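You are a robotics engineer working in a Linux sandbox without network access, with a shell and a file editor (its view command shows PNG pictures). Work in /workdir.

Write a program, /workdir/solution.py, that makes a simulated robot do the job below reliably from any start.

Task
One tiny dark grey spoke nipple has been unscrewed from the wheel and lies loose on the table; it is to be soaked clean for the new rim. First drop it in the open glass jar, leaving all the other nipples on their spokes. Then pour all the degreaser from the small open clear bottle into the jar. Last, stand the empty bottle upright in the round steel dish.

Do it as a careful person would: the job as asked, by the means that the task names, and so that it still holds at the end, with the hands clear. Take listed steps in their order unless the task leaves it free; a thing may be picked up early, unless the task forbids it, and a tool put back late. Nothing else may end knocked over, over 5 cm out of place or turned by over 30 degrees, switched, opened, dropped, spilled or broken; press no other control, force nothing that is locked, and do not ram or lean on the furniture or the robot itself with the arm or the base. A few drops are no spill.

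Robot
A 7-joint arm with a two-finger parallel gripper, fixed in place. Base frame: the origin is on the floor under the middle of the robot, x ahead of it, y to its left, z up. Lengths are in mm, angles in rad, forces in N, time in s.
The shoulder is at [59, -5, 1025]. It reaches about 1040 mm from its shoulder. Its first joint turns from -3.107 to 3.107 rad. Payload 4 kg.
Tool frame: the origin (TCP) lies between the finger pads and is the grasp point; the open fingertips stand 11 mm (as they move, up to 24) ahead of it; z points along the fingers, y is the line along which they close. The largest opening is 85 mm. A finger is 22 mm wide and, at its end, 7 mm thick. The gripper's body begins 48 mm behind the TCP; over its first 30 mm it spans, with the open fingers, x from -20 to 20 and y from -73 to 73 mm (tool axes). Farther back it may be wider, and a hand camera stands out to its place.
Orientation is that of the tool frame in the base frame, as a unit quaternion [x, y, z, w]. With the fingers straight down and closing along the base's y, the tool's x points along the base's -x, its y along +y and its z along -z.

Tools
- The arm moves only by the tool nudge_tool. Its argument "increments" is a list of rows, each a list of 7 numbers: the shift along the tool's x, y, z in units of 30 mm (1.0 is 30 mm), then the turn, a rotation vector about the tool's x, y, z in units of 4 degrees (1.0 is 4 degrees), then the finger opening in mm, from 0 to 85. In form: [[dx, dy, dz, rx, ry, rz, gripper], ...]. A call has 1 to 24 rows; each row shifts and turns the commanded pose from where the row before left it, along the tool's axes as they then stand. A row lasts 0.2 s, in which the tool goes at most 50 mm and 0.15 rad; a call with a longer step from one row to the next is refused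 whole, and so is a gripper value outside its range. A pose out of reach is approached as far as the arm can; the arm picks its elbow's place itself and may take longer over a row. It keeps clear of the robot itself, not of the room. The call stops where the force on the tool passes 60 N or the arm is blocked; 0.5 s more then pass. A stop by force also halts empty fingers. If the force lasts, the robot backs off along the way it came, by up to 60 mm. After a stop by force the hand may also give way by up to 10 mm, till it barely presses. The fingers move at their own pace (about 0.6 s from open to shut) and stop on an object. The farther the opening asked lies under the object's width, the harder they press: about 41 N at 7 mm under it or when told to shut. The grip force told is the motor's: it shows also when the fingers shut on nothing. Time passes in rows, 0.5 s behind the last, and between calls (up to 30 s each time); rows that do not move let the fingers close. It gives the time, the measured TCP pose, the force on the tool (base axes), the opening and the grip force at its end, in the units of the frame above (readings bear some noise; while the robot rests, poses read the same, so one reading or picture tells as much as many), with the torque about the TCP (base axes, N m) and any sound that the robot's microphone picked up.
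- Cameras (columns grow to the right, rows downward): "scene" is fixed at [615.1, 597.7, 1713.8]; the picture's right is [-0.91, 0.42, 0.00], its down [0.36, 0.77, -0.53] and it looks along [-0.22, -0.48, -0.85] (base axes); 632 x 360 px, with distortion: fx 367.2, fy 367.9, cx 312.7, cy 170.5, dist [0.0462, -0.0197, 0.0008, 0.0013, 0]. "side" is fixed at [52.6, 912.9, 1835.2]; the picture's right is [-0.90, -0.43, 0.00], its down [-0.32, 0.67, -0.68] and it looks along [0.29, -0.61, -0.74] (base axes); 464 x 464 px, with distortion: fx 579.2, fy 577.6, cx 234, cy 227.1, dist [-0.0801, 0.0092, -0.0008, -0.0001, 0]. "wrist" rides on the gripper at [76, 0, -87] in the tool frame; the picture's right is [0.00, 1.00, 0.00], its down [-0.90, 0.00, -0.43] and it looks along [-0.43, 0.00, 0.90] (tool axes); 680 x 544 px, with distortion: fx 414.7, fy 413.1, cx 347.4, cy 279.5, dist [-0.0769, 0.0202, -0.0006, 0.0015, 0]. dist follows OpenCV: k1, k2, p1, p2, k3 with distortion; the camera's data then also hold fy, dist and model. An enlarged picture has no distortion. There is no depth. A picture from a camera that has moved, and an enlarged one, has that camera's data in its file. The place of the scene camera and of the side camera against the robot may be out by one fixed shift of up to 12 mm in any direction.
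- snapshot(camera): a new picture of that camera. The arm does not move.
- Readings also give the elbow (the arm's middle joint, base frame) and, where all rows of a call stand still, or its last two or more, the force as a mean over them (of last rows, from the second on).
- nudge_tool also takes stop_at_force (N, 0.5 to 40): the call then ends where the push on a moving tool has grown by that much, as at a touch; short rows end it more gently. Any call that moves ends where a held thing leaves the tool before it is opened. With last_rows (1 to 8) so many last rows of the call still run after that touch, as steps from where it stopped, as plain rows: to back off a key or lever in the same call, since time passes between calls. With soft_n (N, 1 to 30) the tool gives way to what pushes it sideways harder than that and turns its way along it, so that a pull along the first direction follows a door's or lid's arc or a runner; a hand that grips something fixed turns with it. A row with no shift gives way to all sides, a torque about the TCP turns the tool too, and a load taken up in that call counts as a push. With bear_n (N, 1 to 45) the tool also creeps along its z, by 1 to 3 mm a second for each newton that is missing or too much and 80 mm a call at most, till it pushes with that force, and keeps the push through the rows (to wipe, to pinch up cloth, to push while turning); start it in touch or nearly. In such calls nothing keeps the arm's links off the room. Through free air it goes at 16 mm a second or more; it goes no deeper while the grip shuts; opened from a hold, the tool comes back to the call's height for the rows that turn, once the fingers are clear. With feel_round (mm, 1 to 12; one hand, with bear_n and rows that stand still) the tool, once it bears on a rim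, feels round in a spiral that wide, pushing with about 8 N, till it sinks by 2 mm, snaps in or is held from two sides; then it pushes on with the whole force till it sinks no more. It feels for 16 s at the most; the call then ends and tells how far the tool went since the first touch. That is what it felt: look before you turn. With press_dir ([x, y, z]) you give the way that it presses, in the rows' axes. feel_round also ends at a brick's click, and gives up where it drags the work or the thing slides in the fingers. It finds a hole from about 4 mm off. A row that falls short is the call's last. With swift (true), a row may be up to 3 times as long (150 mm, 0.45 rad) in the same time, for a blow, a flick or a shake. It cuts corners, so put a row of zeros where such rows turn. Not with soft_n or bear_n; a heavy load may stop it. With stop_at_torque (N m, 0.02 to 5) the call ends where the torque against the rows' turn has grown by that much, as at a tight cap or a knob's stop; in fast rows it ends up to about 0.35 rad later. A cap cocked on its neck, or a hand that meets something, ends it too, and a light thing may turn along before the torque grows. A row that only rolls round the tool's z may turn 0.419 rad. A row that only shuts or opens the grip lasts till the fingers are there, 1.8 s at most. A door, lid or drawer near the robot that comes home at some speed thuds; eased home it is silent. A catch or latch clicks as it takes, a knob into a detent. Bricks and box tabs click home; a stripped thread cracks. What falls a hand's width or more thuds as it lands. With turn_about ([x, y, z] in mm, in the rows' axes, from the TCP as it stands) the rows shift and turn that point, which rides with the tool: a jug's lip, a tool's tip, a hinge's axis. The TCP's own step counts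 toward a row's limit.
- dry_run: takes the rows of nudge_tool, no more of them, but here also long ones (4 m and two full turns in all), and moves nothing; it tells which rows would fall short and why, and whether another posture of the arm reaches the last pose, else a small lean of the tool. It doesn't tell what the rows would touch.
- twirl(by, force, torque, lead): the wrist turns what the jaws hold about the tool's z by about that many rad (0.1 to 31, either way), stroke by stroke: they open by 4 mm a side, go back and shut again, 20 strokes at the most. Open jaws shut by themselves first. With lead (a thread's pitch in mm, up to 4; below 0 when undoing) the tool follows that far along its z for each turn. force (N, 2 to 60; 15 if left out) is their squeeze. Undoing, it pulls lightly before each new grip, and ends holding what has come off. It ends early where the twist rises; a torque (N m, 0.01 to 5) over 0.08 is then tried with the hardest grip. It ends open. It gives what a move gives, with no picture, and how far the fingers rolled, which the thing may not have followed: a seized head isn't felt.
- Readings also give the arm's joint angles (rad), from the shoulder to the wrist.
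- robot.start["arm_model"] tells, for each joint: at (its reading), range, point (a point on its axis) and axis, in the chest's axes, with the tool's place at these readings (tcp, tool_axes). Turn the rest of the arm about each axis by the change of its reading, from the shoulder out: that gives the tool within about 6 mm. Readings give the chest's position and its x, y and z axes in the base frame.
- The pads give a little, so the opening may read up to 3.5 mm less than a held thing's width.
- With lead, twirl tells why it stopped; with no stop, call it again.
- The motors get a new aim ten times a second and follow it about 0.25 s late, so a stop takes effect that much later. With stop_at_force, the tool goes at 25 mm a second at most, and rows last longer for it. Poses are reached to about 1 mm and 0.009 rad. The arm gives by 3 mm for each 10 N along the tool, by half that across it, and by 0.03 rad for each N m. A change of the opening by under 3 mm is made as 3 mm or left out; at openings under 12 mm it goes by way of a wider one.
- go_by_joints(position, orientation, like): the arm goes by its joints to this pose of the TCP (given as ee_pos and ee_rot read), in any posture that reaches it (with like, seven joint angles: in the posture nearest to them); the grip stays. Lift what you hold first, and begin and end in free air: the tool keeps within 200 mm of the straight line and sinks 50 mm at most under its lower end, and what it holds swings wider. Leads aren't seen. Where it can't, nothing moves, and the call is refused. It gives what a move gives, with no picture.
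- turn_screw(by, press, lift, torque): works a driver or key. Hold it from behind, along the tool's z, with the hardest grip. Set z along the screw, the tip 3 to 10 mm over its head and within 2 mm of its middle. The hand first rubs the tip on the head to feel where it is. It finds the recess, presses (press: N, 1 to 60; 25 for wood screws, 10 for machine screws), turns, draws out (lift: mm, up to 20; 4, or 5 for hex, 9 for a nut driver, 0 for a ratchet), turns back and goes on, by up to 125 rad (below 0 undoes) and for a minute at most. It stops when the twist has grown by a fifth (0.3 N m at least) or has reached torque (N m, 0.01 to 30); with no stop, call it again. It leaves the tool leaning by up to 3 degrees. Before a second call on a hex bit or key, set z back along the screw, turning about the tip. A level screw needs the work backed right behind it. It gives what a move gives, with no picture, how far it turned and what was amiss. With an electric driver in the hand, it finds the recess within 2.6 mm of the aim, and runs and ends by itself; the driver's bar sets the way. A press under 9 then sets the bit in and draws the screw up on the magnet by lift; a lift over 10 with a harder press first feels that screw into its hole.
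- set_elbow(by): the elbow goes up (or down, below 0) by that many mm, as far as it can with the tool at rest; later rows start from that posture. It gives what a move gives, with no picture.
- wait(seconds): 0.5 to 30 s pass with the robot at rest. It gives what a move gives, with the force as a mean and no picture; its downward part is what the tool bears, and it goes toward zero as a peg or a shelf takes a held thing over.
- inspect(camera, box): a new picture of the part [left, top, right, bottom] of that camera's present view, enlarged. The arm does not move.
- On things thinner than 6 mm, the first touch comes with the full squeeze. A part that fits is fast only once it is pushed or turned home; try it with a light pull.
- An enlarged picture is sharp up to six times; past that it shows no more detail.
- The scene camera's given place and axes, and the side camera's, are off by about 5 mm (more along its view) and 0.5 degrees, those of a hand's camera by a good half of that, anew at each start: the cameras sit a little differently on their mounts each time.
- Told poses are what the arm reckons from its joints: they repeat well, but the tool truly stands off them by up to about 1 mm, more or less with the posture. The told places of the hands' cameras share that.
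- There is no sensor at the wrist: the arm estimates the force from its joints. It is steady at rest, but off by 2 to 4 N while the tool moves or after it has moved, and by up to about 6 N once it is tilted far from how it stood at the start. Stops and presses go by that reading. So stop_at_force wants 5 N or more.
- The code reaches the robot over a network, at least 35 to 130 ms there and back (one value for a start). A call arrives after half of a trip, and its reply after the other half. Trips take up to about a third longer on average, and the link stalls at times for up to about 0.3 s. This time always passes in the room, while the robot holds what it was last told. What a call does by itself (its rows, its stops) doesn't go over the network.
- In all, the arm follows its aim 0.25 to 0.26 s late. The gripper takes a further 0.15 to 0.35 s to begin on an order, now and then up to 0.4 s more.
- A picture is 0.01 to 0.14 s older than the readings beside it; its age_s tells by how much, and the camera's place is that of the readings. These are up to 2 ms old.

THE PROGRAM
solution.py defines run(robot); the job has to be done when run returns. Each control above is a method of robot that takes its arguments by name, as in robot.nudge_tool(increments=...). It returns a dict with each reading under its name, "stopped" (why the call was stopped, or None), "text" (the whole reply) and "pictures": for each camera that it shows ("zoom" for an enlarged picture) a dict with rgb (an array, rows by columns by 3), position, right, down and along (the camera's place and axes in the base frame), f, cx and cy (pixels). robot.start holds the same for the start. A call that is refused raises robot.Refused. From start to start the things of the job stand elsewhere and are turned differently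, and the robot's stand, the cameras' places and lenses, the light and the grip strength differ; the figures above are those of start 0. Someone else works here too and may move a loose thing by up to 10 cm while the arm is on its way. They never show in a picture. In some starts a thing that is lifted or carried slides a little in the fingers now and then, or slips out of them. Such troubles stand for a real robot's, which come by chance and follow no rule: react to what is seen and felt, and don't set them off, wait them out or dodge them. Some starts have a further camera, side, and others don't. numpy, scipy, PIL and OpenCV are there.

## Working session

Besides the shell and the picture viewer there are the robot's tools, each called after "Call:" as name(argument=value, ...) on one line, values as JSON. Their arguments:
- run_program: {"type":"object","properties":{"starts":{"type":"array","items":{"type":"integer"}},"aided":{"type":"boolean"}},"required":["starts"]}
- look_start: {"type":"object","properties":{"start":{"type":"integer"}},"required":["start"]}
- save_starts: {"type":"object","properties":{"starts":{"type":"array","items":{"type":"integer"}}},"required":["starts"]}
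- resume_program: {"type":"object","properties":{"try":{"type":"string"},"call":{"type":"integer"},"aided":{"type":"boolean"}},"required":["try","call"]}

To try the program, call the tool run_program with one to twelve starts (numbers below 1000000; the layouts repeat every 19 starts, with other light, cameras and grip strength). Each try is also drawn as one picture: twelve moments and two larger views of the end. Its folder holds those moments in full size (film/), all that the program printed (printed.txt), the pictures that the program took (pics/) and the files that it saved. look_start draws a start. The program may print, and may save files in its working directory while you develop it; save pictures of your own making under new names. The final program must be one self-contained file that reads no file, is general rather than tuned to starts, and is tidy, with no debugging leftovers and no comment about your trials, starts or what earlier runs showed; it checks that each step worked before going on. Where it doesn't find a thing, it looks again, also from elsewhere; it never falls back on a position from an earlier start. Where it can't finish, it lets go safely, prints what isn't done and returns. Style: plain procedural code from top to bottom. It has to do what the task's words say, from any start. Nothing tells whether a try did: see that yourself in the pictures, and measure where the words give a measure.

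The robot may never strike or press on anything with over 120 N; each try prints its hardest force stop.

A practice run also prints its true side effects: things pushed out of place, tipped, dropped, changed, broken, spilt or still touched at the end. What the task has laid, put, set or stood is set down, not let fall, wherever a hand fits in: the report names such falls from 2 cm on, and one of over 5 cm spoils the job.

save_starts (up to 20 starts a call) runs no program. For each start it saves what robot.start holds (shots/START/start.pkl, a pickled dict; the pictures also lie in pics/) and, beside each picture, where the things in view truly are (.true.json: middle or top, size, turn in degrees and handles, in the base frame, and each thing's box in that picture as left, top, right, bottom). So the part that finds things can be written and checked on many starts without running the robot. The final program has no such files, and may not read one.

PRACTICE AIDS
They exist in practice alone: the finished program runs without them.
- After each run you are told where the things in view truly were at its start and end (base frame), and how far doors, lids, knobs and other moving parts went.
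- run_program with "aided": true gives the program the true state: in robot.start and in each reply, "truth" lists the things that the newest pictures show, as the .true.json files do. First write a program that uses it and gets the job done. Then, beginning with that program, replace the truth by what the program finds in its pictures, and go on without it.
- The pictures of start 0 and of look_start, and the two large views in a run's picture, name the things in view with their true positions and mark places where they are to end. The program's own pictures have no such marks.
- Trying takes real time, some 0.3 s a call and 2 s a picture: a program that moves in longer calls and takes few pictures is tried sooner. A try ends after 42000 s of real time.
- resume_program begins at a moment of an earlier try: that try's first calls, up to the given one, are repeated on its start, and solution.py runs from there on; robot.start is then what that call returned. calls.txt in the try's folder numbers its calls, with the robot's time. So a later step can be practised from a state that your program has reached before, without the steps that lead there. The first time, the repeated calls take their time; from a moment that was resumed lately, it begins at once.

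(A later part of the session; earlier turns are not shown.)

```bash
cd /workdir; ls; ls dev; wc -l dev/final.py; sed -n 1,330p dev/final.py
```

```text
dev
pics
runs
shots
solution.py
start0
aided.py
base.py
brief.sh
d2.py
data.py
debug.py
exp1.py
final.py
final_v1.py
final_v2.py
fit1.py
fit2.py
hook_nip.py
kin.py
layouts.py
mont.py
motion.py
mounts.pkl
nipdata.py
p1.py
pr.sh
shifts.pkl
show.py
summ.py
t1.py
t10.py
t11.py
t12.py
t13.py
t14.py
t15.py
t16.py
t17.py
t18.py
t2.py
t3.py
t4.py
t5.py
t6.py
t7.py
t8.py
t9.py
tags.py
util.py
943 dev/final.py
"""Drop the loose spoke nipple in the jar, pour the degreaser on it, stand the bottle in the dish.

Everything is found with the hand camera, and looked at again just before it is touched.
Lengths are in mm and angles in degrees. A pose of the hand is [x, y, z, heading, pitch]: the
fingers point at `heading` in plan and `pitch` below level, and close along a level line.
"""
from types import SimpleNamespace

import cv2
import numpy as np
from scipy import optimize
from scipy.spatial.transform import Rotation

UP = np.array([0., 0., 1.])
TABLE = 750.
WORK_AREA = (280., -520., 860., 780.)        # x0, y0, x1, y1: the part of the table within reach

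# The things. Heights are taken from what they stand on.
JAR_RIM, JAR_FLOOR, JAR_MOUTH = 103., 4., 41.
DISH_RIM, DISH_FLOOR = 42., 14.
COLLAR, MOUTH = 140.5, 158.                  # the bottle's green collar and its lip
BOTTLE_PROFILE = ([0, 108, 137, 138, 143, 144, 158], [29, 29, 13, 15, 15, 12, 12])      # heights, radii
NIPPLE_LENGTH = 14.
NIPPLE_PARTS = (((-7, 2.), (3.4, 1.9)), ((3.3, 1.9), (4.5, 2.95), (6.9, 2.95)))          # shaft, head: along, radius
CIRCLES = {'jar': [(41., 102., 1.), (43.5, 102., 1.), (44., 89., .6),                    # radius, height, weight
                   (46.5, 85., .6), (49.5, 71., .8), (49., 1., .4)],
           'dish': [(74.6, 41., 1.), (70.3, 41., .5), (63.3, DISH_FLOOR, 1.)],
           'bottle': [(15.1, COLLAR - .5, 1.), (12.2, COLLAR, .7)]}
BULK = {'jar': [(50., JAR_RIM)], 'dish': [(76., DISH_RIM)], 'bottle': [(29., 125.), (16., MOUTH)]}
SEEN = {'jar': .45, 'dish': .4, 'bottle': .58, 'nipple': .3, 'collar': .62}             # scores that count

# The robot.
SHOULDER = np.array([60., 0., 1025.])
UPPER_ARM, FOREARM, HAND = 421., 314., 309.
CAMERA_AT, CAMERA_LEAN = np.array([76.2, 0., -85.7]), 25.47
FINGERTIP = 24.
OPEN_FINGER = [((-11, 42.6, -23), (-11, 42.6, 6)), ((-7, 42.6, 11), (7, 42.6, 11)),      # edges, tool frame
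               ((11, 43.6, 7.5), (11, 48, 7.5)), ((11, 44, -26.5), (11, 48, -26.5)),
               ((11, 44, -24), (11, 44, 5)), ((11, 49, -24), (11, 49, 5))]

# The way of working.
HOVER = 205.                                 # the fingers pass over everything at this height
CARRY = 125.                                 # and the bottle's foot at this one
GRIP_HEIGHT, GRIP_PITCH = 78., 22.
HELD_WIDTH = {'nipple': 1.5, 'bottle': 49.}  # a narrower grip has lost the thing
ATTEMPTS = 7


class Setback(Exception):
    """A step went wrong; the hand withdraws and the step begins again."""


# ---------------------------------------------------------------- geometry

def ahead(heading):
    return np.array([np.cos(np.radians(heading)), np.sin(np.radians(heading)), 0.])


def bearing(point):
    return np.degrees(np.arctan2(point[1] - SHOULDER[1], point[0] - SHOULDER[0]))


def apart(a, b):
    return np.hypot(a[0] - b[0], a[1] - b[1])


def around(point, reach):
    return point[0] - reach, point[1] - reach, point[0] + reach, point[1] + reach


def circle(centre, axis, radius, n=24):
    a = np.cross(axis, [.36, .8, .48])
    a /= np.linalg.norm(a)
    t = np.linspace(0, 2 * np.pi, n, endpoint=False)[:, None]
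    return centre + radius * (np.cos(t) * a + np.sin(t) * np.cross(axis, a))


def axes(heading, pitch):
    """The tool's axes, as columns, with the camera on the upper side."""
    c, s = np.cos(np.radians(pitch)), np.sin(np.radians(pitch))
    x, z = ahead(heading) * s + UP * c, ahead(heading) * c - UP * s
    return np.column_stack([x, np.cross(z, x), z])


def pose_with(point, place, heading, pitch):
    """The pose that puts a point of the tool frame at a place."""
    return np.array([*(place - axes(heading, pitch) @ point), heading, pitch])


def bottle_frame(collar):
    """The held bottle's foot and axis in the tool frame.

    `collar` is the collar's centre in that frame, followed by the pitch at which the bottle is upright.
    """
    axis = axes(0, collar[3]).T @ UP
    return collar[:3] - axis * COLLAR, axis


def fresh_collar():
    return np.array([*axes(0, GRIP_PITCH).T @ UP * (COLLAR - GRIP_HEIGHT), GRIP_PITCH])


def hand_points(opening):
    """Points all over the fingers, the gripper's body, the wrist and the camera, in the tool frame."""
    half = opening / 2
    sections = ((22, 11, half + 9), (0, 11, half + 12), (-20, 18, half + 28),
                (-35, 20, 66), (-48, 20, 73), (-62, 20, 73), (-78, 20, 73))
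    points = [(x, y, z) for z, deep, wide in sections for x in (-deep, deep)
              for y in np.linspace(-wide, wide, 9) if z < -30 or abs(y) >= half]
    points += [(x, y, z) for x in (55, 75, 97) for y in (-20, 0, 20) for z in (-74, -95, -120)]
    points += [(78, y, z) for y in (-48, -24, 0, 24, 48) for z in (-135, -175)]
    return np.vstack([points] + [circle(UP * z, UP, 40 if z > -140 else 50, 12) for z in range(-80, -360, -20)])


def clearance(pose, hand, places, target):
    """The least gap between the hand's points and the things other than the target."""
    points, gap = pose[:3] + hand @ axes(pose[3], pose[4]).T, np.inf
    for name in BULK.keys() & places.keys() - {target}:
        for radius, height in BULK[name]:
            side, over = apart(points.T, places[name]) - radius, points[:, 2] - places[name][2] - height
            gap = min(gap, np.where((side > 0) & (over > 0), np.hypot(side, over), np.maximum(side, over)).min())
    return gap


def strain(pose):
    """0 for a pose that the arm takes with ease, about 1 at the end of its reach or of a joint."""
    R = axes(pose[3], pose[4])
    wrist = pose[:3] - HAND * R[:, 2] - SHOULDER
    span = np.linalg.norm(wrist)
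    out = wrist / span
    up = (UP - out * out[2]) / np.linalg.norm(UP - out * out[2])
    part = np.clip((span ** 2 + UPPER_ARM ** 2 - FOREARM ** 2) / (2 * span), -UPPER_ARM, UPPER_ARM)
    elbow = out * part + up * np.sqrt(UPPER_ARM ** 2 - part ** 2)
    x, y, z = (wrist - elbow) @ R
    bend, roll = np.degrees([np.arctan2(np.hypot(x, y), z), np.arctan2(abs(y), x)])
    lean = np.degrees(np.arcsin(np.clip(elbow[:2] @ out[:2] / np.linalg.norm(out[:2]) / UPPER_ARM, -1, 1)))
    return max((span - 620) / 105, (400 - span) / 120, (bend - 90) / 24, (35 - bend) / 30,
               (roll - 150) / 25, (25 - lean) / 25, 0)


def view_pose(point, distance, heading):
    """An easy pose from which the camera looks nearly straight down at a point, past the fingers."""
    options = []
    for pitch in range(52, 100, 4):
        for aim in (2, 8, 14):
            dip = pitch + CAMERA_LEAN - aim
            pose = pose_with(CAMERA_AT, point - axes(heading, dip)[:, 2] * distance, heading, pitch)
            options.append((strain(pose) + abs(dip - 90) / 50 + abs(aim - 8) / 100, pose))
    return min(options, key=lambda option: option[0])[1]


def side_view_pose(point, height, heading, side, collar):
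    """A pose from which the camera, at a height over the table, sees a point to one side of the held bottle."""
    pitch = collar[3] + 28
    line = axes(heading, pitch + CAMERA_LEAN) @ [.1, .48 * side, 1]
    return pose_with(CAMERA_AT, point + line * (TABLE + height - point[2]) / line[2], heading, pitch)


def top_pose(place, heading, height):
    return np.array([place[0], place[1], TABLE + height, heading, 90.])


def side_pose(place, heading, back=0., up=0.):
    """The hand round a bottle that stands at a place, or drawn back and up from there."""
    return np.array([*(place - ahead(heading) * back + UP * (GRIP_HEIGHT + up)), heading, GRIP_PITCH])


def pour_pose(jar, heading, tilt, collar, high=False):
    """The tilted bottle with its lip over the jar, as low as the rim allows, or `high`: all above the rim."""
    R = axes(heading, collar[3] + tilt)
    foot, axis = bottle_frame(collar)
    under = np.cross(axis, [0, 1, 0])
    heights = np.arange(0, MOUTH + 1, 2.)
    underside = foot + np.outer(heights, axis) + np.outer(np.interp(heights, *BOTTLE_PROFILE), under)
    lip = underside[-1]
    aim = jar - ahead(heading) * np.interp(tilt, [90, 130], [12, 4])
    points = aim + (np.vstack([underside, hand_points(58)]) - lip) @ R.T
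    over_jar = points if high else points[apart(points.T, jar) < 64]
    rise = JAR_RIM + (20 if high else 10) + jar[2] - over_jar[:, 2].min()
    return pose_with(lip, aim + UP * rise, heading, collar[3] + tilt)


# ---------------------------------------------------------------- pictures

def prepare(pic, shift, width, collar):
    """Add the tool's pose and the mask of what is in view to a picture, and correct its camera's place."""
    pic = dict(pic)
    c, s = np.cos(np.radians(CAMERA_LEAN)), np.sin(np.radians(CAMERA_LEAN))
    R = np.column_stack([-s * pic['along'] - c * pic['down'], pic['right'], c * pic['along'] - s * pic['down']])
    pic['tool'] = pic['position'] - R @ CAMERA_AT, R
    pic['position'] = pic['position'] + R @ shift
    pic['free'] = unhidden(pic, width, collar)
    return pic


def project(pic, points):
    """Pixel places of points of the base frame; those out of view land outside the picture."""
    d = points - pic['position']
    depth = np.maximum(d @ pic['along'], 1e-3)
    x, y = np.clip(d @ pic['right'] / depth, -1.3, 1.3), np.clip(d @ pic['down'] / depth, -1.3, 1.3)
    if 'dist' in pic:
        k1, k2, p1, p2, k3 = pic['dist']
        r2 = x * x + y * y
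        g = 1 + r2 * (k1 + r2 * (k2 + r2 * k3))
        x, y = (x * g + 2 * p1 * x * y + p2 * (r2 + 2 * x * x),
                y * g + 2 * p2 * x * y + p1 * (r2 + 2 * y * y))
    return np.stack([pic['cx'] + pic['f'] * x, pic['cy'] + pic.get('fy', pic['f']) * y], -1)


def project_tool(pic, points):
    """Pixel places of points of the tool frame."""
    p, R = pic['tool']
    return project(pic, p + np.asarray(points, float) @ R.T)


def plan_pixels(pic, area, height, step):
    """For a level grid over the area (rows along x, columns along y), its pixel places."""
    x, y = np.meshgrid(np.arange(area[0], area[2], step), np.arange(area[1], area[3], step), indexing='ij')
    return project(pic, np.stack([x, y, np.full_like(x, TABLE + height)], -1))


def silhouette(pic, solids):
    """1 where one of the convex solids, each given by points of the base frame, covers the picture, else 0."""
    mask = np.zeros(pic['rgb'].shape[:2], np.float32)
    for points in solids:
        cv2.fillConvexPoly(mask, cv2.convexHull(project(pic, points).astype(np.int32)), 1.)
    return mask


def unhidden(pic, width, collar):
    """1 where the hand camera sees past the fingers and past a held bottle, else 0."""
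    half, tip = width / 2, FINGERTIP - 13 * (width / 85) ** 2
    solids = [[(x, y, z) for x in (-20, 22) for y in (-40, 40) for z in (-55, -44)]]
    for side in (-1, 1):
        solids.append([(x, side * (half + y), z) for x in (-13, 13) for y in (-3, 16) for z in (-30, tip + 4)])
        solids.append([(x, side * y, z) for x in (-20, 20) for y, z in
                       ((half - 3, tip - 36), (half + 22, tip - 24), (80, -40), (half - 12, -48))])
    if collar is not None:
        foot, axis = bottle_frame(collar)
        for rings in (((0, 31), (108, 31), (COLLAR, 16)), ((COLLAR, 13), (MOUTH, 13))):
            solids.append(np.vstack([circle(foot + axis * height, axis, radius) for height, radius in rings]))
    p, R = pic['tool']
    return np.pad(1 - silhouette(pic, [p + np.array(points) @ R.T for points in solids])[2:-2, 2:-2], 2)


def sample(image, pixels):
    u, v = pixels[..., 0].astype(np.float32), pixels[..., 1].astype(np.float32)
    return cv2.remap(image, u, v, cv2.INTER_LINEAR, borderMode=cv2.BORDER_REPLICATE)


def tones(rgb, blur):
    """Log brightness and greenness (against the reddish table) of a picture."""
    r, g, b = cv2.split(cv2.GaussianBlur(rgb.astype(np.float32), (0, 0), blur) + 12)
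    return np.log(r + g + b), np.log(g / r)


def slopes(image):
    return cv2.Sobel(image, cv2.CV_32F, 0, 1, scale=1 / 8), cv2.Sobel(image, cv2.CV_32F, 1, 0, scale=1 / 8)


def edge_field(bright, green, faint):
    """Edges as (cos, sin) of twice their normal's angle, of a length that saturates at 1."""
    (la, lb), (ca, cb) = slopes(bright), slopes(2 * green)
    aa, bb, ab = la * la + ca * ca, lb * lb + cb * cb, la * lb + ca * cb
    power = aa + bb
    grain = np.median(power[power > 0]) if power.any() else 0
    norm = power + faint ** 2 + 6 * grain
    return (aa - bb) / norm, 2 * ab / norm


def correlate(image, kernel):
    return cv2.filter2D(image.astype(np.float32), -1, kernel.astype(np.float32), borderType=cv2.BORDER_CONSTANT)


def peaks(score, area, step, count, spacing):
    """The best few places of a score map over the area, as (score, point on the table)."""
    score, result = score.copy(), []
    for _ in range(count):
        i, j = np.unravel_index(np.argmax(score), score.shape)
        result.append((float(score[i, j]), np.array([area[0] + i * step, area[1] + j * step, TABLE])))
        cv2.circle(score, (int(j), int(i)), int(spacing / step), -1., -1)
    return result


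def best_of(results):
    return max(results, key=lambda result: result[0])


def polish(score, start, steps):
    """Climb from `start` to the nearest top of a score."""
    simplex = start + np.vstack([np.zeros(len(start)), np.diag(steps)])
    return optimize.minimize(lambda x: -score(x), start, method='Nelder-Mead',
                             options={'initial_simplex': simplex, 'xatol': .02, 'fatol': 1e-4}).x


def camera_shift(pic):
    """From the edges of the open fingers: a score, and how far the camera sits off its told place."""
    edges = np.array([np.linspace(a, b, 8) * [1, side, 1] for a, b in OPEN_FINGER for side in (-1, 1)])
    field = np.dstack(edge_field(*tones(pic['rgb'], .8), .04))
    soft, sharp = cv2.GaussianBlur(field, (0, 0), 2.5), cv2.GaussianBlur(field, (0, 0), 1)

    def score(shifts, field):
        pixels = project_tool(pic, edges - np.reshape(shifts, (-1, 1, 1, 3)))
        line = pixels[:, :, -1] - pixels[:, :, 0]
        angle = 2 * np.arctan2(line[..., 1], -line[..., 0])
        seen = sample(field, pixels.reshape(len(pixels), -1, 2)).reshape(pixels.shape).mean(2)
        return np.mean(seen[..., 0] * np.cos(angle) + seen[..., 1] * np.sin(angle), axis=1)

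    shifts, results = np.mgrid[-12:12.1, -10:10.1, -18:18.1:1.5].reshape(3, -1).T, []
    for shift in shifts[np.argsort(-score(shifts, soft))[:5]]:
        shift = polish(lambda s: score(s, soft)[0], shift, [.7] * 3)
        shift = polish(lambda s: score(s, sharp)[0], shift, [.3] * 3)
        results.append((score(shift, sharp)[0], shift))
    return best_of(results)


def circle_scores(pic, name, area, step, floor):
    """For each place in the area: how much of the thing's circles shows, and how much could."""
    pad = int(np.ceil((CIRCLES[name][0][0] + 8) / step))
    wide = (area[0] - pad * step, area[1] - pad * step, area[2] + pad * step, area[3] + pad * step)
    a, b = np.mgrid[-pad:pad + 1, -pad:pad + 1] * step
    rho, phi = np.hypot(a, b), np.arctan2(b, a)
    bright, green = tones(pic['rgb'], .8)
    total = sum(weight for _, _, weight in CIRCLES[name])
    found, visible = 0, 0
    for i, (radius, height, weight) in enumerate(CIRCLES[name]):
        pixels = plan_pixels(pic, wide, floor + height, step)
        seen = sample(pic['free'], pixels)
        ring = np.exp(-.5 * ((rho - radius) / max(.7, .7 * step)) ** 2)
        ring *= weight / total / ring.sum()
```

```bash
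cd /workdir; sed -n 330,700p dev/final.py
```

```text
        ring *= weight / total / ring.sum()
        if name == 'bottle':
            # The collar is greener than what lies outside and inside it.
            ga, gb = slopes(sample(green, pixels))
            norm = (1 if i else -1) * seen / np.sqrt(ga * ga + gb * gb + (.012 * step) ** 2)
            found = found + correlate(ga * norm, ring * np.cos(phi)) + correlate(gb * norm, ring * np.sin(phi))
        else:
            c, s = edge_field(sample(bright, pixels), sample(green, pixels), .015 * step)
            found = found + correlate(c * seen, ring * np.cos(2 * phi)) + correlate(s * seen, ring * np.sin(2 * phi))
        visible = visible + correlate(seen, ring)
    return found[pad:-pad, pad:-pad], visible[pad:-pad, pad:-pad]


def find_round(pics, name, area, step, least, floor=0.):
    """Score and place of the jar, dish or bottle; `least` is how much must be in view for a full score."""
    maps = [circle_scores(pic, name, area, step, floor) for pic in pics]
    score = sum(found for found, _ in maps) / np.maximum(sum(visible for _, visible in maps), least)
    value, place = peaks(score, area, step, 1, 0)[0]
    return value, place + UP * floor


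def find_specks(pics, area, places):
    """Small dark spots that stand alone on the table, and at the same place in several views."""
    total, views = 0, 0
    a, b = np.mgrid[-13:14, -13:14]
    ring = (np.abs(np.hypot(a, b) - 12) < .7).astype(np.uint8)
    things = [np.vstack([circle(places[name] + UP * h, UP, r) for r, top in BULK[name] for h in (0, top)])
              for name in BULK.keys() & places.keys()]
    for pic in pics:
        pixels = plan_pixels(pic, area, NIPPLE_LENGTH * .5, 1.)
        spot = cv2.GaussianBlur(np.log(sample(pic['rgb'][..., 0].astype(np.float32), pixels) + 12), (0, 0), 1.6)
        depth = cv2.erode(spot, ring) - spot
        clutter = cv2.dilate(spot, ring) - cv2.erode(spot, ring)
        seen = cv2.erode(sample(pic['free'] * (1 - silhouette(pic, things)), pixels), np.ones((9, 9), np.uint8))
        alone = np.clip(depth, 0, .3) / (1 + (clutter / .35) ** 2)
        total, views = total + seen * cv2.dilate(alone, np.ones((5, 5), np.uint8)), views + seen
    best = peaks(cv2.GaussianBlur(total / (views + .5), (0, 0), 1.5), area, 1., 4, 20)
    return [place for score, place in best if score > .05]


def nipple_shape(pic, middle, direction, scale):
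    """A small picture of the silhouette of a nipple whose head points in `direction`."""
    shape = np.zeros((4 * 131, 4 * 131), np.uint8)
    for part in NIPPLE_PARTS:
        points = np.vstack([circle(middle + direction * along, direction, radius) for along, radius in part])
        pixels = (project(pic, points) - project(pic, middle)) * scale + 65.5
        cv2.fillConvexPoly(shape, cv2.convexHull(np.int32(pixels * 4)), 255)
    return cv2.resize(shape, (131, 131), interpolation=cv2.INTER_AREA).astype(np.float32) / 255


def find_nipple(pic, near, reach, floor=0.):
    """Fit the outline of a standing or lying nipple, with nothing attached, in an enlarged picture.

    Gives the score, the place on the table, and the heading in which it lies (None if it stands).
    """
    scale = min(1., 5. * ((near - pic['position']) @ pic['along']) / pic['f'])
    small = cv2.resize(pic['rgb'], None, fx=scale, fy=scale, interpolation=cv2.INTER_AREA)
    seen = cv2.resize(pic['free'], small.shape[1::-1], interpolation=cv2.INTER_NEAREST)
    c, s = (part * seen for part in edge_field(*tones(small, .8), .035))

    def fit(near, reach, heading):
        direction, height = (UP, NIPPLE_LENGTH / 2) if heading is None else (ahead(heading) + .07 * UP, 2.5)
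        shape = nipple_shape(pic, near + UP * (floor + height), direction, scale)
        ga, gb = slopes(cv2.GaussianBlur(shape, (0, 0), .8))
        size = np.hypot(ga, gb) + 1e-9
        away = cv2.distanceTransform((shape < .5).astype(np.uint8), cv2.DIST_L2, 3)
        margin = (away > 4) & (away < 14)
        score = (correlate(c, (ga * ga - gb * gb) / size) + correlate(s, 2 * ga * gb / size)) / size.sum()
        score -= correlate(np.hypot(c, s), margin / margin.sum())
        pixels = (plan_pixels(pic, around(near, reach), floor + height, .2) + .5) * scale - .5
        return *peaks(sample(score * seen, pixels), around(near, reach), .2, 1, 0)[0], heading

    _, place, rough = best_of(fit(near, reach, heading) for heading in [None, *range(0, 360, 12)])
    headings = [] if rough is None else [rough + flip + turn for flip in (0, 180) for turn in range(-9, 10, 3)]
    return best_of(fit(place, 3, heading) for heading in [None, *headings])


def fit_collar(pic, guess, spread):
    """Fit the collar of a bottle between the fingers, within `spread` of a guess: the score and the fit."""
    ga, gb = slopes(tones(pic['rgb'], 1.5)[1])
    sharp = np.dstack([gb, ga]) / np.sqrt(ga * ga + gb * gb + .004 ** 2)[..., None]
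    soft = cv2.GaussianBlur(sharp, (0, 0), 3)
    t = np.linspace(0, 2 * np.pi, 72, endpoint=False)

    def score(fits, field):
        fits = np.atleast_2d(fits)
        axis = bottle_frame(fits[0])[1]
        rim = np.outer(np.cos(t), np.cross([0, 1, 0], axis)) + np.outer(np.sin(t), [0, 1, 0])
        flank = np.outer(rim @ (CAMERA_AT - guess[:3]) > 15, axis * 1.6)
        pixels = project_tool(pic, fits[:, None, None, :3] + np.array([rim * 15.1 - flank, rim * 12.2]))
        along = np.roll(pixels, -1, 2) - np.roll(pixels, 1, 2)
        normal = along[..., ::-1] * [1, -1] / (np.linalg.norm(along, axis=-1, keepdims=True) + 1e-9)
        normal *= np.sign(np.sum(normal * (pixels - pixels.mean(2, keepdims=True))))
        rise = np.sum(sample(field, pixels.reshape(len(fits), -1, 2)).reshape(pixels.shape) * normal, -1).mean(2)
        return (.5 * rise[:, 1] - rise[:, 0]) / 1.5

    fits = guess + np.mgrid[-spread:spread + .1:1.5, -6:6.1:1.5, -spread:spread + .1:1.5, 0:1].reshape(4, -1).T
    results = []
    for fit in fits[np.argsort(-score(fits, soft))[:5]]:
        fit = polish(lambda f: score(f, soft)[0], fit, [1, 1, 1, 6])
        fit = polish(lambda f: score(f, sharp)[0], fit, [.3, .3, .3, 2])
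        results.append((score(fit, sharp)[0], fit))
    return best_of(results)


def bottle_tint(pic, collar):
    """How green the held bottle's body looks: the degreaser tints it."""
    foot, axis = bottle_frame(collar)
    body = np.array([circle(foot + axis * height, axis, radius) for height in (40, 55, 70, 85) for radius in (6, 14)])
    return sample(tones(pic['rgb'], 2)[1], project_tool(pic, body)).mean()


# ---------------------------------------------------------------- moving

def tool(arm):
    return np.array(arm.now['ee_pos'], float), Rotation.from_quat(arm.now['ee_rot']).as_matrix()


def here(arm):
    p, R = tool(arm)
    heading = np.degrees(np.arctan2(R[0, 1], -R[1, 1]))
    heading += 360 * round((arm.heading - heading) / 360)
    return np.array([*p, heading, np.degrees(np.arctan2(-R[2, 2], R[:, 2] @ ahead(heading)))])


def rows_through(arm, poses):
    (p, R), rows = tool(arm), []
    for pose in poses:
        goal = axes(pose[3], pose[4])
        turn = np.degrees(Rotation.from_matrix(R.T @ goal).as_rotvec())
        rows.append(np.r_[R.T @ (pose[:3] - p) / 30, turn / 4, arm.opening].tolist())
        p, R = pose[:3], goal
    return rows


def move(arm, *stops, speed=200., touch=None):
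    """Take the hand through the stops, easing in and out. With `touch` it ends at that force: True if so."""
    way = np.array([here(arm), *stops])
    legs = np.diff(way, axis=0)
    rows = np.maximum(np.linalg.norm(legs[:, :3], axis=1) / .2, np.linalg.norm(legs[:, 3:], axis=1) / .03) / speed
    at = np.r_[0, np.cumsum(rows + 1e-6)]
    calls = int(np.ceil(at[-1] / 22))
    count = np.arange(1, np.ceil(at[-1] / calls) + 3)
    pace = np.tile(np.minimum(3, np.minimum(count, count[::-1])), calls)
    poses = np.column_stack([np.interp(np.cumsum(pace) / pace.sum() * at[-1], at, column) for column in way.T])
    options = {'stop_at_force': touch} if touch else {}
    for part in np.split(poses, calls):
        arm.now = arm.robot.nudge_tool(increments=rows_through(arm, part), **options)
        arm.heading = part[-1, 3]
        check_grip(arm)
        miss = here(arm) - part[-1]
        if arm.now['stopped'] and touch:
            return True
        if arm.now['stopped'] or np.linalg.norm(miss[:3]) > 10 or np.linalg.norm(miss[3:]) > 5:
            raise Setback(f"the arm did not get there ({arm.now['stopped'] or 'out of reach'})")
    return False


def grip(arm, opening):
    arm.opening = opening
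    arm.now = arm.robot.nudge_tool(increments=[[0, 0, 0, 0, 0, 0, opening]])


def let_go(arm, opening):
    arm.holding, arm.collar = None, None
    grip(arm, opening)


def check_grip(arm):
    """If the fingers have closed further than the held thing allows, it is to be sought below them."""
    name = arm.holding
    if name and arm.now['width'] < HELD_WIDTH[name]:
        arm.places[name] = np.array([*here(arm)[:2], TABLE])
        let_go(arm, 85 if name == 'bottle' else 24)
        raise Setback(f'the {name} is not in the fingers')


def raise_elbow(arm):
    arm.now = arm.robot.set_elbow(by=300)


def withdraw(arm):
    """Bring the hand up over everything, and a held bottle back from its tilt."""
    pose = here(arm)
    if arm.holding == 'bottle':
        tilt = pose[4] - arm.collar[3]
        if tilt > 35:
            below = pose[:3] - pour_pose(np.zeros(3), pose[3], tilt, arm.collar)[:3]
            move(arm, *[pour_pose(below, pose[3], t, arm.collar) for t in np.arange(tilt, 45, -5)],
                 pour_pose(np.r_[below[:2], TABLE], pose[3], 45, arm.collar, high=True), speed=120)
        elif foot_place(arm)[2] < TABLE + CARRY - 10:
            move(arm, pose + [0, 0, TABLE + CARRY - foot_place(arm)[2], 0, 0], speed=100)
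    elif pose[2] < TABLE + HOVER - 10:
        try:
            move(arm, pose_with(UP * 75, pose[:3], pose[3], pose[4]), speed=90)
        finally:
            if here(arm)[2] < TABLE + HOVER - 10:
                move(arm, np.r_[here(arm)[:2], TABLE + HOVER, pose[3:]])


def best_heading(arm, target, opening, way, headings, preferred):
    """The heading at which the hand, on its `way(heading)`, stays clear of other things and at ease."""
    hand = hand_points(opening)

    def gap(heading):
        return min(30, *(clearance(pose, hand, arm.places, target) for pose in way(heading)))

    best = max(headings, key=lambda h: min(gap(h), 3 * gap(h) - 24) - 40 * max(map(strain, way(h)))
               - .1 * abs(h - preferred))
    if gap(best) < 0:
        raise Setback(f'there is no room for the hand at the {target}')
    return best


# ---------------------------------------------------------------- looking

def look(arm):
    reply = arm.robot.snapshot(camera='wrist')
    return prepare(reply['pictures']['wrist'], arm.shift, arm.now['width'], arm.collar)


def enlarge(arm, pic, point, size):
    """An enlarged picture of what lies round a point in the present view, `size` mm high."""
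    rows, cols = pic['rgb'].shape[:2]
    half = np.array([1.25, 1]) * np.clip(size / 2 * pic['f'] / np.linalg.norm(point - pic['position']), 46, 200)
    middle = np.clip(project(pic, point), half, [cols, rows] - half)
    reply = arm.robot.inspect(camera='wrist', box=[int(v) for v in (*(middle - half), *(middle + half))])
    return prepare(reply['pictures']['zoom'], arm.shift, arm.now['width'], arm.collar)


def calibrate(arm):
    """Learn from the open fingers where the camera truly sits."""
    score, shift = camera_shift(look(arm))
    if score > .5:
        arm.shift, arm.calibrated = shift, True


def survey(arm):
    """Look over the whole table, each time from other places, for the things and for nipple-like specks."""
    pitch, turn = ((79, 0), (88, 10), (68, -8))[arm.surveys % 3]
    arm.surveys += 1
    poses = [np.array([*(SHOULDER + ahead(heading + turn) * reach)[:2], TABLE + 335, heading + turn, pitch])
             for heading, reach in ((-32, 560), (-10, 530), (12, 530), (34, 560), (52, 600))]
    if bearing(here(arm)) > 20:
        poses.reverse()
    first = poses[0]
    arm.now = arm.robot.go_by_joints(position=first[:3].tolist(),
                                     orientation=Rotation.from_matrix(axes(first[3], first[4])).as_quat().tolist(),
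                                     like=[float(np.radians(first[3])), .2, 0, 1.7, 0, .9, 0])
    arm.heading = first[3]
    raise_elbow(arm)
    pics = []
    for pose in poses:
        move(arm, pose)
        if not arm.calibrated and arm.opening == 85:
            calibrate(arm)
        pics.append(look(arm))
    for name in CIRCLES:
        score, place = find_round(pics, name, WORK_AREA, 1.25, 1.5)
        if score > .3:
            arm.places[name] = place
    arm.specks = find_specks(pics, WORK_AREA, arm.places)


def in_dish(arm, place, reach):
    return 'dish' in arm.places and apart(place, arm.places['dish']) < reach


def sight(arm, pic, name):
    """Bring the place of the jar, dish or bottle up to date from a picture; False if it doesn't show."""
    last = arm.places[name]
    floors = (DISH_FLOOR, 0.) if name == 'bottle' and in_dish(arm, last, 60) else (0.,)
    score, place = best_of(find_round([pic], name, around(last, 125), 1., .5, floor) for floor in floors)
    if score < SEEN[name] * (.85 if apart(place, last) < 10 else 1):
        return False
    arm.places[name] = place
    return True


def view_poses(arm, name):
    """Poses to look at a thing from, the best first."""
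    place = arm.places[name]
    top = place + UP * CIRCLES[name][0][1]
    if arm.holding != 'bottle':
        distance = max(230, TABLE + 330 - top[2])
        return [view_pose(top, distance + more, bearing(place) + turn) for more, turn in ((0, 0), (70, 45), (70, -45))]
    poses = []
    for height, turn in ((400, 60), (460, 85)):
        heading = min(bearing(place) + turn, 110)
        poses += sorted((side_view_pose(top, height, heading, side, arm.collar) for side in (1, -1)), key=strain)
    return [pose for pose in poses if strain(pose) < 1]


def locate(arm, name):
    """Look at the jar, dish or bottle, from elsewhere if need be, and note what else shows. Gives the picture."""
    if name not in arm.places:
        survey(arm)
    for pose in view_poses(arm, name) if name in arm.places else []:
        move(arm, pose, speed=150 if arm.holding else 200)
        pic = watch_bottle(arm) if arm.holding == 'bottle' else look(arm)
        if sight(arm, pic, name):
            sight_others(arm, pic, name)
            return pic
    if arm.holding != 'bottle':
        arm.places.pop(name, None)
    raise Setback(f'the {name} was not found')


def sight_others(arm, pic, name):
    for other in CIRCLES.keys() & arm.places.keys() - {name, arm.holding}:
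        sight(arm, pic, other)


def expect(arm, pic, name):
    """Make sure that the thing which the hand is nearing is still about where it was."""
    last = arm.places[name]
    if not sight(arm, pic, name) or apart(last, arm.places[name]) > 15:
        raise Setback(f'the {name} is not where it was')


def watch_bottle(arm):
    """Take a picture, and follow in it how the bottle has slid in the fingers."""
    pic = look(arm)
    score, collar = fit_collar(pic, arm.collar, 27)
    if score > SEEN['collar'] and abs(collar[3] - arm.collar[3]) < 20:
        arm.collar = collar
        pic['free'] = unhidden(pic, arm.now['width'], collar)
    return pic


def watch_pour(arm):
    """Take a picture of the tilted bottle, and make sure that the jar's rim shows beside its neck."""
    pic = watch_bottle(arm)
    if find_round([pic], 'jar', around(arm.places['jar'], 7), 1., .12)[0] < .48:
        raise Setback('the jar is not under the lip')
    return pic


def foot_place(arm):
    p, R = tool(arm)
    return p + R @ bottle_frame(arm.collar)[0]


def sight_nipple(arm, pic, near):
    """Look closely for the loose nipple near a place, and note where and how it lies; False if it isn't there."""
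    score, place, lying = find_nipple(enlarge(arm, pic, near + UP * 7, 44), near, 14)
    known = 'nipple' in arm.places and apart(place, arm.places['nipple']) < 3
    if score < SEEN['nipple'] * (.7 if known else 1):
        return False
    arm.places['nipple'], arm.lying = place, lying
    return True


def visit_specks(arm):
    """Look closely at one speck after the other; True at the one that is the loose nipple."""
    while arm.specks:
        speck = arm.specks.pop(0)
        pose = view_pose(speck, 330, bearing(speck))
        if strain(pose) < 1:
            move(arm, pose)
            pic = look(arm)
            sight_others(arm, pic, 'nipple')
            if sight_nipple(arm, pic, speck):
                return True
    return False


def locate_nipple(arm):
    """Seek the loose nipple round where it last was, then all over the table; False if it is nowhere."""
    if 'nipple' in arm.places:
        last, pics = arm.places.pop('nipple'), []
```

```bash
cd /workdir; sed -n 700,1000p dev/final.py; cat dev/debug.py dev/hook_nip.py dev/brief.sh dev/show.py dev/d2.py
```

```text
        last, pics = arm.places.pop('nipple'), []
        for turn in (-30, 30):
            move(arm, view_pose(last, 350, bearing(last) + turn))
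            pics.append(look(arm))
            sight_others(arm, pics[-1], 'nipple')
        arm.specks = find_specks(pics, around(last, 150), arm.places)[:2]
    if visit_specks(arm):
        return True
    survey(arm)
    return visit_specks(arm)


def nipple_in_jar(arm):
    """Look down into the jar, from up to three sides, for the nipple on its floor."""
    locate(arm, 'jar')
    jar = arm.places['jar']
    for pose in view_poses(arm, 'jar'):
        move(arm, pose)
        pic = enlarge(arm, look(arm), jar + UP * JAR_FLOOR, 110)
        pic['free'] *= silhouette(pic, [circle(jar + UP * JAR_RIM, UP, JAR_MOUTH - 2.5, 48)])
        score, place, _ = find_nipple(pic, jar, 44, JAR_FLOOR)
        if score > SEEN['nipple'] and apart(place, jar) < 47:
            return True
    return False


# ---------------------------------------------------------------- the job

def find_things(arm):
    for name in ('dish', 'jar', 'bottle'):
        locate(arm, name)


def take_nipple(arm):
    """Pinch the nipple from above; a lying one across its length, with the fingertips down on the table."""
    place, lying, low = arm.places['nipple'], arm.lying, FINGERTIP + 4
    headings = [h for h in bearing(place) + np.arange(-140, 141, 5)
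                if lying is None or abs((h - lying + 90) % 180 - 90) < 8]
    heading = best_heading(arm, 'nipple', 24, lambda h: [top_pose(place, h, low)], headings, bearing(place))
    arm.opening = 24
    move(arm, top_pose(place, heading, HOVER))
    raise_elbow(arm)
    offset = np.zeros(3)
    for height in (HOVER, 60, low, low, low, low):
        goal = top_pose(here(arm)[:3] + offset, heading, height)
        if height == 60:
            move(arm, goal, speed=120)
        elif height == low and move(arm, goal, speed=25, touch=8):
            raise Setback('the fingers met something beside the nipple')
        pic = look(arm)
        if not sight_nipple(arm, pic, arm.places['nipple']) or (arm.lying is None) != (lying is None):
            raise Setback('the nipple is not as it was')
        offset = arm.places['nipple'] - pic['tool'][0]
        along, across, _ = offset @ axes(heading, 90)
        if height == low and abs(along) < 3 and abs(across) < .9:
            break
    if lying is not None:
        move(arm, top_pose(here(arm), heading, FINGERTIP - 8), speed=8, touch=7)
    grip(arm, 0)
    arm.holding, arm.lifted = 'nipple', True
    move(arm, top_pose(here(arm), heading, 50), speed=60)
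    move(arm, top_pose(here(arm), heading, HOVER), speed=150)


def put_nipple_in_jar(arm):
    if not arm.holding:
        if not locate_nipple(arm):
            if arm.lifted and nipple_in_jar(arm):
                return
            if arm.dropped:
                print("The nipple does not show in the jar, but it was let go in its mouth and is not on the table.")
                return
            raise Setback('the loose nipple was not found')
        take_nipple(arm)
    locate(arm, 'jar')
    jar = arm.places['jar']
    heading = best_heading(arm, 'jar', 20, lambda h: [top_pose(jar, h, JAR_RIM)],
                           bearing(jar) + np.arange(-90, 91, 10), bearing(jar))
    move(arm, top_pose(jar, heading, HOVER), top_pose(jar, heading, JAR_RIM + 42), speed=120)
    expect(arm, look(arm), 'jar')
    jar = arm.places['jar']
    move(arm, top_pose(jar, heading, JAR_RIM + 35), top_pose(jar, heading, JAR_RIM), speed=80)
    let_go(arm, 20)
    arm.dropped = True
    withdraw(arm)
    if not nipple_in_jar(arm):
        raise Setback('the nipple does not show in the jar')


def side_heading(arm, place, preferred):
    """The heading at which the hand takes a bottle at a place, or sets it there: always to the left, as it pours."""
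    def way(heading):
        return [side_pose(place, heading, back, up) for back, up in ((0, 0), (35, 14), (70, 28), (70, 150))]

    return best_heading(arm, 'bottle', 85, way, np.arange(bearing(place) + 10, 121, 5), preferred)


def take_bottle(arm):
    """Take the bottle round its body, from the side, and lift it."""
    arm.opening = 85
    locate(arm, 'bottle')
    heading = side_heading(arm, arm.places['bottle'], bearing(arm.places['bottle']) + 70)
    raise_elbow(arm)
    for up in (150, 28):
        move(arm, side_pose(arm.places['bottle'], heading, 70, up))
        if up > 100:
            raise_elbow(arm)
        expect(arm, look(arm), 'bottle')
    arm.home = arm.places['bottle']
    move(arm, side_pose(arm.home, heading, 60, 24), side_pose(arm.home, heading), speed=80)
    score, collar = fit_collar(look(arm), fresh_collar(), 9)
    if score < SEEN['collar'] or np.linalg.norm((collar - fresh_collar())[:3]) > 8:
        raise Setback('the bottle is not between the fingers')
    grip(arm, 45)
    arm.holding, arm.collar = 'bottle', collar
    for up, speed in ((15, 40), (CARRY, 100)):
        move(arm, side_pose(arm.home, heading, 0, up), speed=speed)
        watch_bottle(arm)
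        renew_poor_grip(arm)


def renew_poor_grip(arm):
    """A bottle that has slid far in the fingers is stood back at its place, to be taken anew."""
    slide = arm.collar - fresh_collar()
    if np.linalg.norm(slide[:3]) > 16 or abs(slide[3]) > 14:
        set_down(arm, arm.home)
        raise Setback('the bottle slid in the fingers')


def set_down(arm, place):
    """Stand the held bottle on the table or the dish's floor, let go and draw back."""
    def over(up):
        return pose_with(bottle_frame(arm.collar)[0], place + UP * up, heading, max(arm.collar[3], 5))

    heading = here(arm)[3]
    if apart(foot_place(arm), place) > 40:
        heading = side_heading(arm, place, bearing(place) + 50)
        move(arm, over(CARRY), speed=150)
        raise_elbow(arm)
        watch_bottle(arm)
    move(arm, over(min(45, foot_place(arm)[2] - place[2] + 5)), speed=100)
    watch_bottle(arm)
    move(arm, over(min(38, foot_place(arm)[2] - place[2])), over(-8), speed=14, touch=7)
    watch_bottle(arm)
    foot = foot_place(arm)
    if abs(foot[2] - place[2]) > 5 or apart(foot, place) > 14 or abs(here(arm)[4] - arm.collar[3]) > 7:
        raise Setback('the bottle did not come to stand as it should')
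    arm.places['bottle'] = np.array([foot[0], foot[1], place[2]])
    let_go(arm, 85)
    withdraw(arm)


def pour_degreaser(arm):
    """Tip the bottle forward over the jar, slowly and watching the rim, until it has run empty."""
    def pose(tilt, high=False):
        jar = arm.places['jar']
        return pour_pose(jar, bearing(jar) + 90 + swing * (tilt - 75), tilt, arm.collar, high)

    if not arm.holding:
        locate(arm, 'dish')
        locate(arm, 'jar')
        take_bottle(arm)
    locate(arm, 'jar')
    renew_poor_grip(arm)
    ease = {}
    for swing in (0, .2, .4, .6):
        ease[swing] = max(strain(pose(tilt)) for tilt in (45, 70, 90, 110, 135)) + .3 * swing
    swing = min(ease, key=ease.get)
    aside = pose(45, high=True)
    aside[:3] -= 80 * axes(aside[3], 0)[:, 1]
    move(arm, aside, speed=100)
    raise_elbow(arm)
    expect(arm, watch_bottle(arm), 'jar')
    move(arm, pose(45, high=True), pose(45), speed=80)
    pic = watch_pour(arm)
    if arm.full_tint is None:
        arm.full_tint = bottle_tint(pic, arm.collar)
    for tilt in range(60, 136, 15):
        move(arm, pose(tilt - 10), pose(tilt - 5), pose(tilt), speed=28)
        if tilt < 120:
            watch_pour(arm)
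    arm.now = arm.robot.wait(seconds=4)
    move(arm, *[pose(tilt) for tilt in range(130, 44, -5)], speed=150)
    emptied = bottle_tint(watch_bottle(arm), arm.collar) < arm.full_tint - .012
    arm.pours += 1
    if not emptied and arm.pours < 2:
        raise Setback('the bottle does not look emptier')
    if not emptied:
        print('The bottle was upended over the jar twice, but its tint does not confirm that it is empty.')


def stand_bottle_in_dish(arm):
    if not arm.holding:
        locate(arm, 'bottle')
        if in_dish(arm, arm.places['bottle'], 32):
            return
        take_bottle(arm)
    locate(arm, 'dish')
    set_down(arm, arm.places['dish'] + UP * DISH_FLOOR)
    locate(arm, 'bottle')
    if not in_dish(arm, arm.places['bottle'], 32):
        raise Setback('the bottle does not stand in the dish')


def give_up(arm):
    """Put back what the hand holds, and bring the hand clear."""
    withdraw(arm)
    if arm.holding == 'bottle':
        set_down(arm, arm.home)
    elif arm.holding == 'nipple':
        place, heading = arm.places['nipple'], bearing(arm.places['nipple'])
        move(arm, top_pose(place, heading, HOVER), top_pose(place, heading, 60), speed=120)
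        move(arm, top_pose(place, heading, FINGERTIP + 4), speed=20, touch=7)
        let_go(arm, 24)
        withdraw(arm)


def persist(arm, step, attempts):
    """Try a step until it works, each time from free air; False if it never does."""
    for _ in range(attempts):
        try:
            withdraw(arm)
            step(arm)
            return True
        except (Setback, arm.robot.Refused) as trouble:
            print(f"{step.__name__.replace('_', ' ')}: {trouble}")
    return False


def run(robot):
    arm = SimpleNamespace(robot=robot, now=robot.start, heading=0., opening=85, holding=None, collar=None,
                          shift=np.zeros(3), calibrated=False, surveys=0, places={}, specks=[],
                          lying=None, lifted=False, dropped=False, home=None, full_tint=None, pours=0)
    steps = [(survey, 'look over the table'),
             (find_things, 'find the jar, the bottle and the dish'),
             (put_nipple_in_jar, 'drop the loose nipple in the jar'),
             (pour_degreaser, 'pour the degreaser into the jar'),
             (stand_bottle_in_dish, 'stand the bottle in the dish')]
    for number, (step, _) in enumerate(steps):
        if not persist(arm, step, ATTEMPTS):
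            persist(arm, give_up, 2)
            print('Not done:', '; '.join(words for _, words in steps[number:]))
            return
    print('Done: the nipple soaks in the jar and the empty bottle stands in the dish.')

# ================= dev only
import pickle as _pk, functools as _ft
def _w(*a):
    with open('dbg.txt', 'a') as f: f.write(' '.join(str(x) for x in a) + '\n')
def _r(x):
    if isinstance(x, (tuple, list)): return '(' + ','.join(_r(v) for v in x) + ')'
    if isinstance(x, np.ndarray): return '[' + ','.join('%g' % round(float(v), 1) for v in x) + ']'
    if isinstance(x, (float, np.floating)): return '%.3g' % x
    return str(x)
_LOG = []
def _wrap(name, after):
    f = globals()[name]
    @_ft.wraps(f)
    def g(*a, **k):
        try: r = f(*a, **k)
        except Setback as e:
            if name == 'move': after(a, k, 'SETBACK %s' % e)
            raise
        after(a, k, r); return r
    globals()[name] = g
def _mv(a, k, r):
    n = a[0].now; _w('mv', _r(np.array(a[-1])), 'e%.1f' % np.linalg.norm(here(a[0])[:3] - a[-1][:3]), 't%.0f' % n['time_s'], 'q', _r(np.array(n['joint angles'])), 'w', n['width'], r if r else '', _r(np.array(n['ft_force'])) if k.get('touch') else '')
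def _pic(kind):
    def f(a, k, r):
        _LOG.append(dict(kind=kind, shift=a[0].shift, width=a[0].now['width'], collar=a[0].collar, places=dict(a[0].places))); _w(' pic', len(_LOG), kind); _pk.dump(_LOG, open('log2.pkl', 'wb'))
    return f
_wrap('move', _mv); _wrap('look', _pic('look')); _wrap('enlarge', _pic('zoom'))
_wrap('grip', lambda a, k, r: _w('grip', a[1], a[0].now['width']))
_wrap('find_round', lambda a, k, r: _w('  round', a[1], _r(r)))
for _n in ('find_nipple', 'fit_collar', 'camera_shift', 'find_specks', 'bottle_tint', 'best_heading'):
    _wrap(_n, lambda a, k, r, n=_n: _w('  ' + n, _r(r)))
_print = print
def print(*a): _w('PRINT', *a); _print(*a)

# ---- dev hook: negatives, then a dropped nipple; no pouring
_find_things = find_things
def find_things(arm):
    _find_things(arm)
    for speck in arm.specks[1:]:
        pose = view_pose(speck, 330, bearing(speck))
        if strain(pose) < 1:
            move(arm, pose); _w('NEG speck', _r(speck))
            find_nipple(enlarge(arm, look(arm), speck + UP * 7, 44), speck, 14)
    _w('NEG jar'); _w('in jar', nipple_in_jar(arm))
_take = take_nipple; _n = [0]
def take_nipple(arm):
    _take(arm)
    _n[0] += 1
    if _n[0] <= 2:
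        p = here(arm)
        move(arm, np.r_[p[:2], TABLE + 62, p[3], 90]); move(arm, np.r_[p[:2], TABLE + 55, p[3], 70], speed=60)
        _w('DROP'); arm.now = arm.robot.nudge_tool(increments=[[0,0,0,0,0,0,24]]); grip(arm, 0)
        move(arm, np.r_[p[:2], TABLE + 100, p[3], 90])
def pour_degreaser(arm): pass
def stand_bottle_in_dish(arm): pass
#!/bin/bash
grep -v "round\|look" /workdir/runs/$1/dbg.txt | sed 's/ q \[.*\] w/ w/' | awk '/^ pic/{p=$2; next} /find_nipple/{printf " #%s %s %s", p, $2, ""; nl=1; next} {if (nl) print ""; nl=0} /^mv/{if ($0 ~ /SETBACK|True/) print; next} /fit_collar|best_heading|camera_shift|find_specks/{next} {print}' | cut -c1-400 | grep -v '^$'
import sys,glob,os,cv2,numpy as np
sys.path.insert(0,'/workdir/dev')
from mont import mont
def files(run): return sorted(f for f in glob.glob(run+'/pics/*.png') if not os.path.basename(f).startswith('000'))
if __name__=='__main__':
    ims=[]
    for a in sys.argv[3:]:
        run,ns=a.split(':'); run=glob.glob('/workdir/runs/'+run)[0]; fs=files(run)
        for n in ns.split(','):
            n=int(n); im=(255*(cv2.imread(fs[n-1 if n>0 else n])/255.)**.8).astype(np.uint8); cv2.putText(im,run.split('_')[-1]+' %d'%n,(5,25),0,.9,(0,255,255),2); ims.append(im)
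    mont(ims,'/tmp/a.png',int(sys.argv[1]),float(sys.argv[2]))
import sys,glob,pickle,time; sys.path.insert(0,'/workdir/dev')
import final as F
from final import *
from util import load,dots,mont
from show import files
np.set_printoptions(suppress=True,precision=2,linewidth=170)
def pic(run,n):
    run=glob.glob('/workdir/runs/'+run)[0]; L=pickle.load(open(run+'/log2.pkl','rb'))[n-1]
    p=prepare(load(files(run)[n-1]),L['shift'],L['width'],L['collar']); p['L']=L; return p
def big(p,pts,s=4,pad=25):
    px=project(p,np.vstack(pts)); im=cv2.resize((255*(p['rgb']/255)**.7).astype(np.uint8)[:,:,::-1].copy(),None,fx=s,fy=s,interpolation=cv2.INTER_CUBIC)
    for q,c in zip(pts,[(0,255,0),(255,0,0),(0,0,255),(255,255,0),(0,255,255),(255,0,255)]*3): dots(im,project(p,q),c,s,1)
    a=np.maximum(px.min(0)-pad,0).astype(int)*s; b=(px.max(0)+pad).astype(int)*s
    return im[a[1]:b[1],a[0]:b[0]]
```

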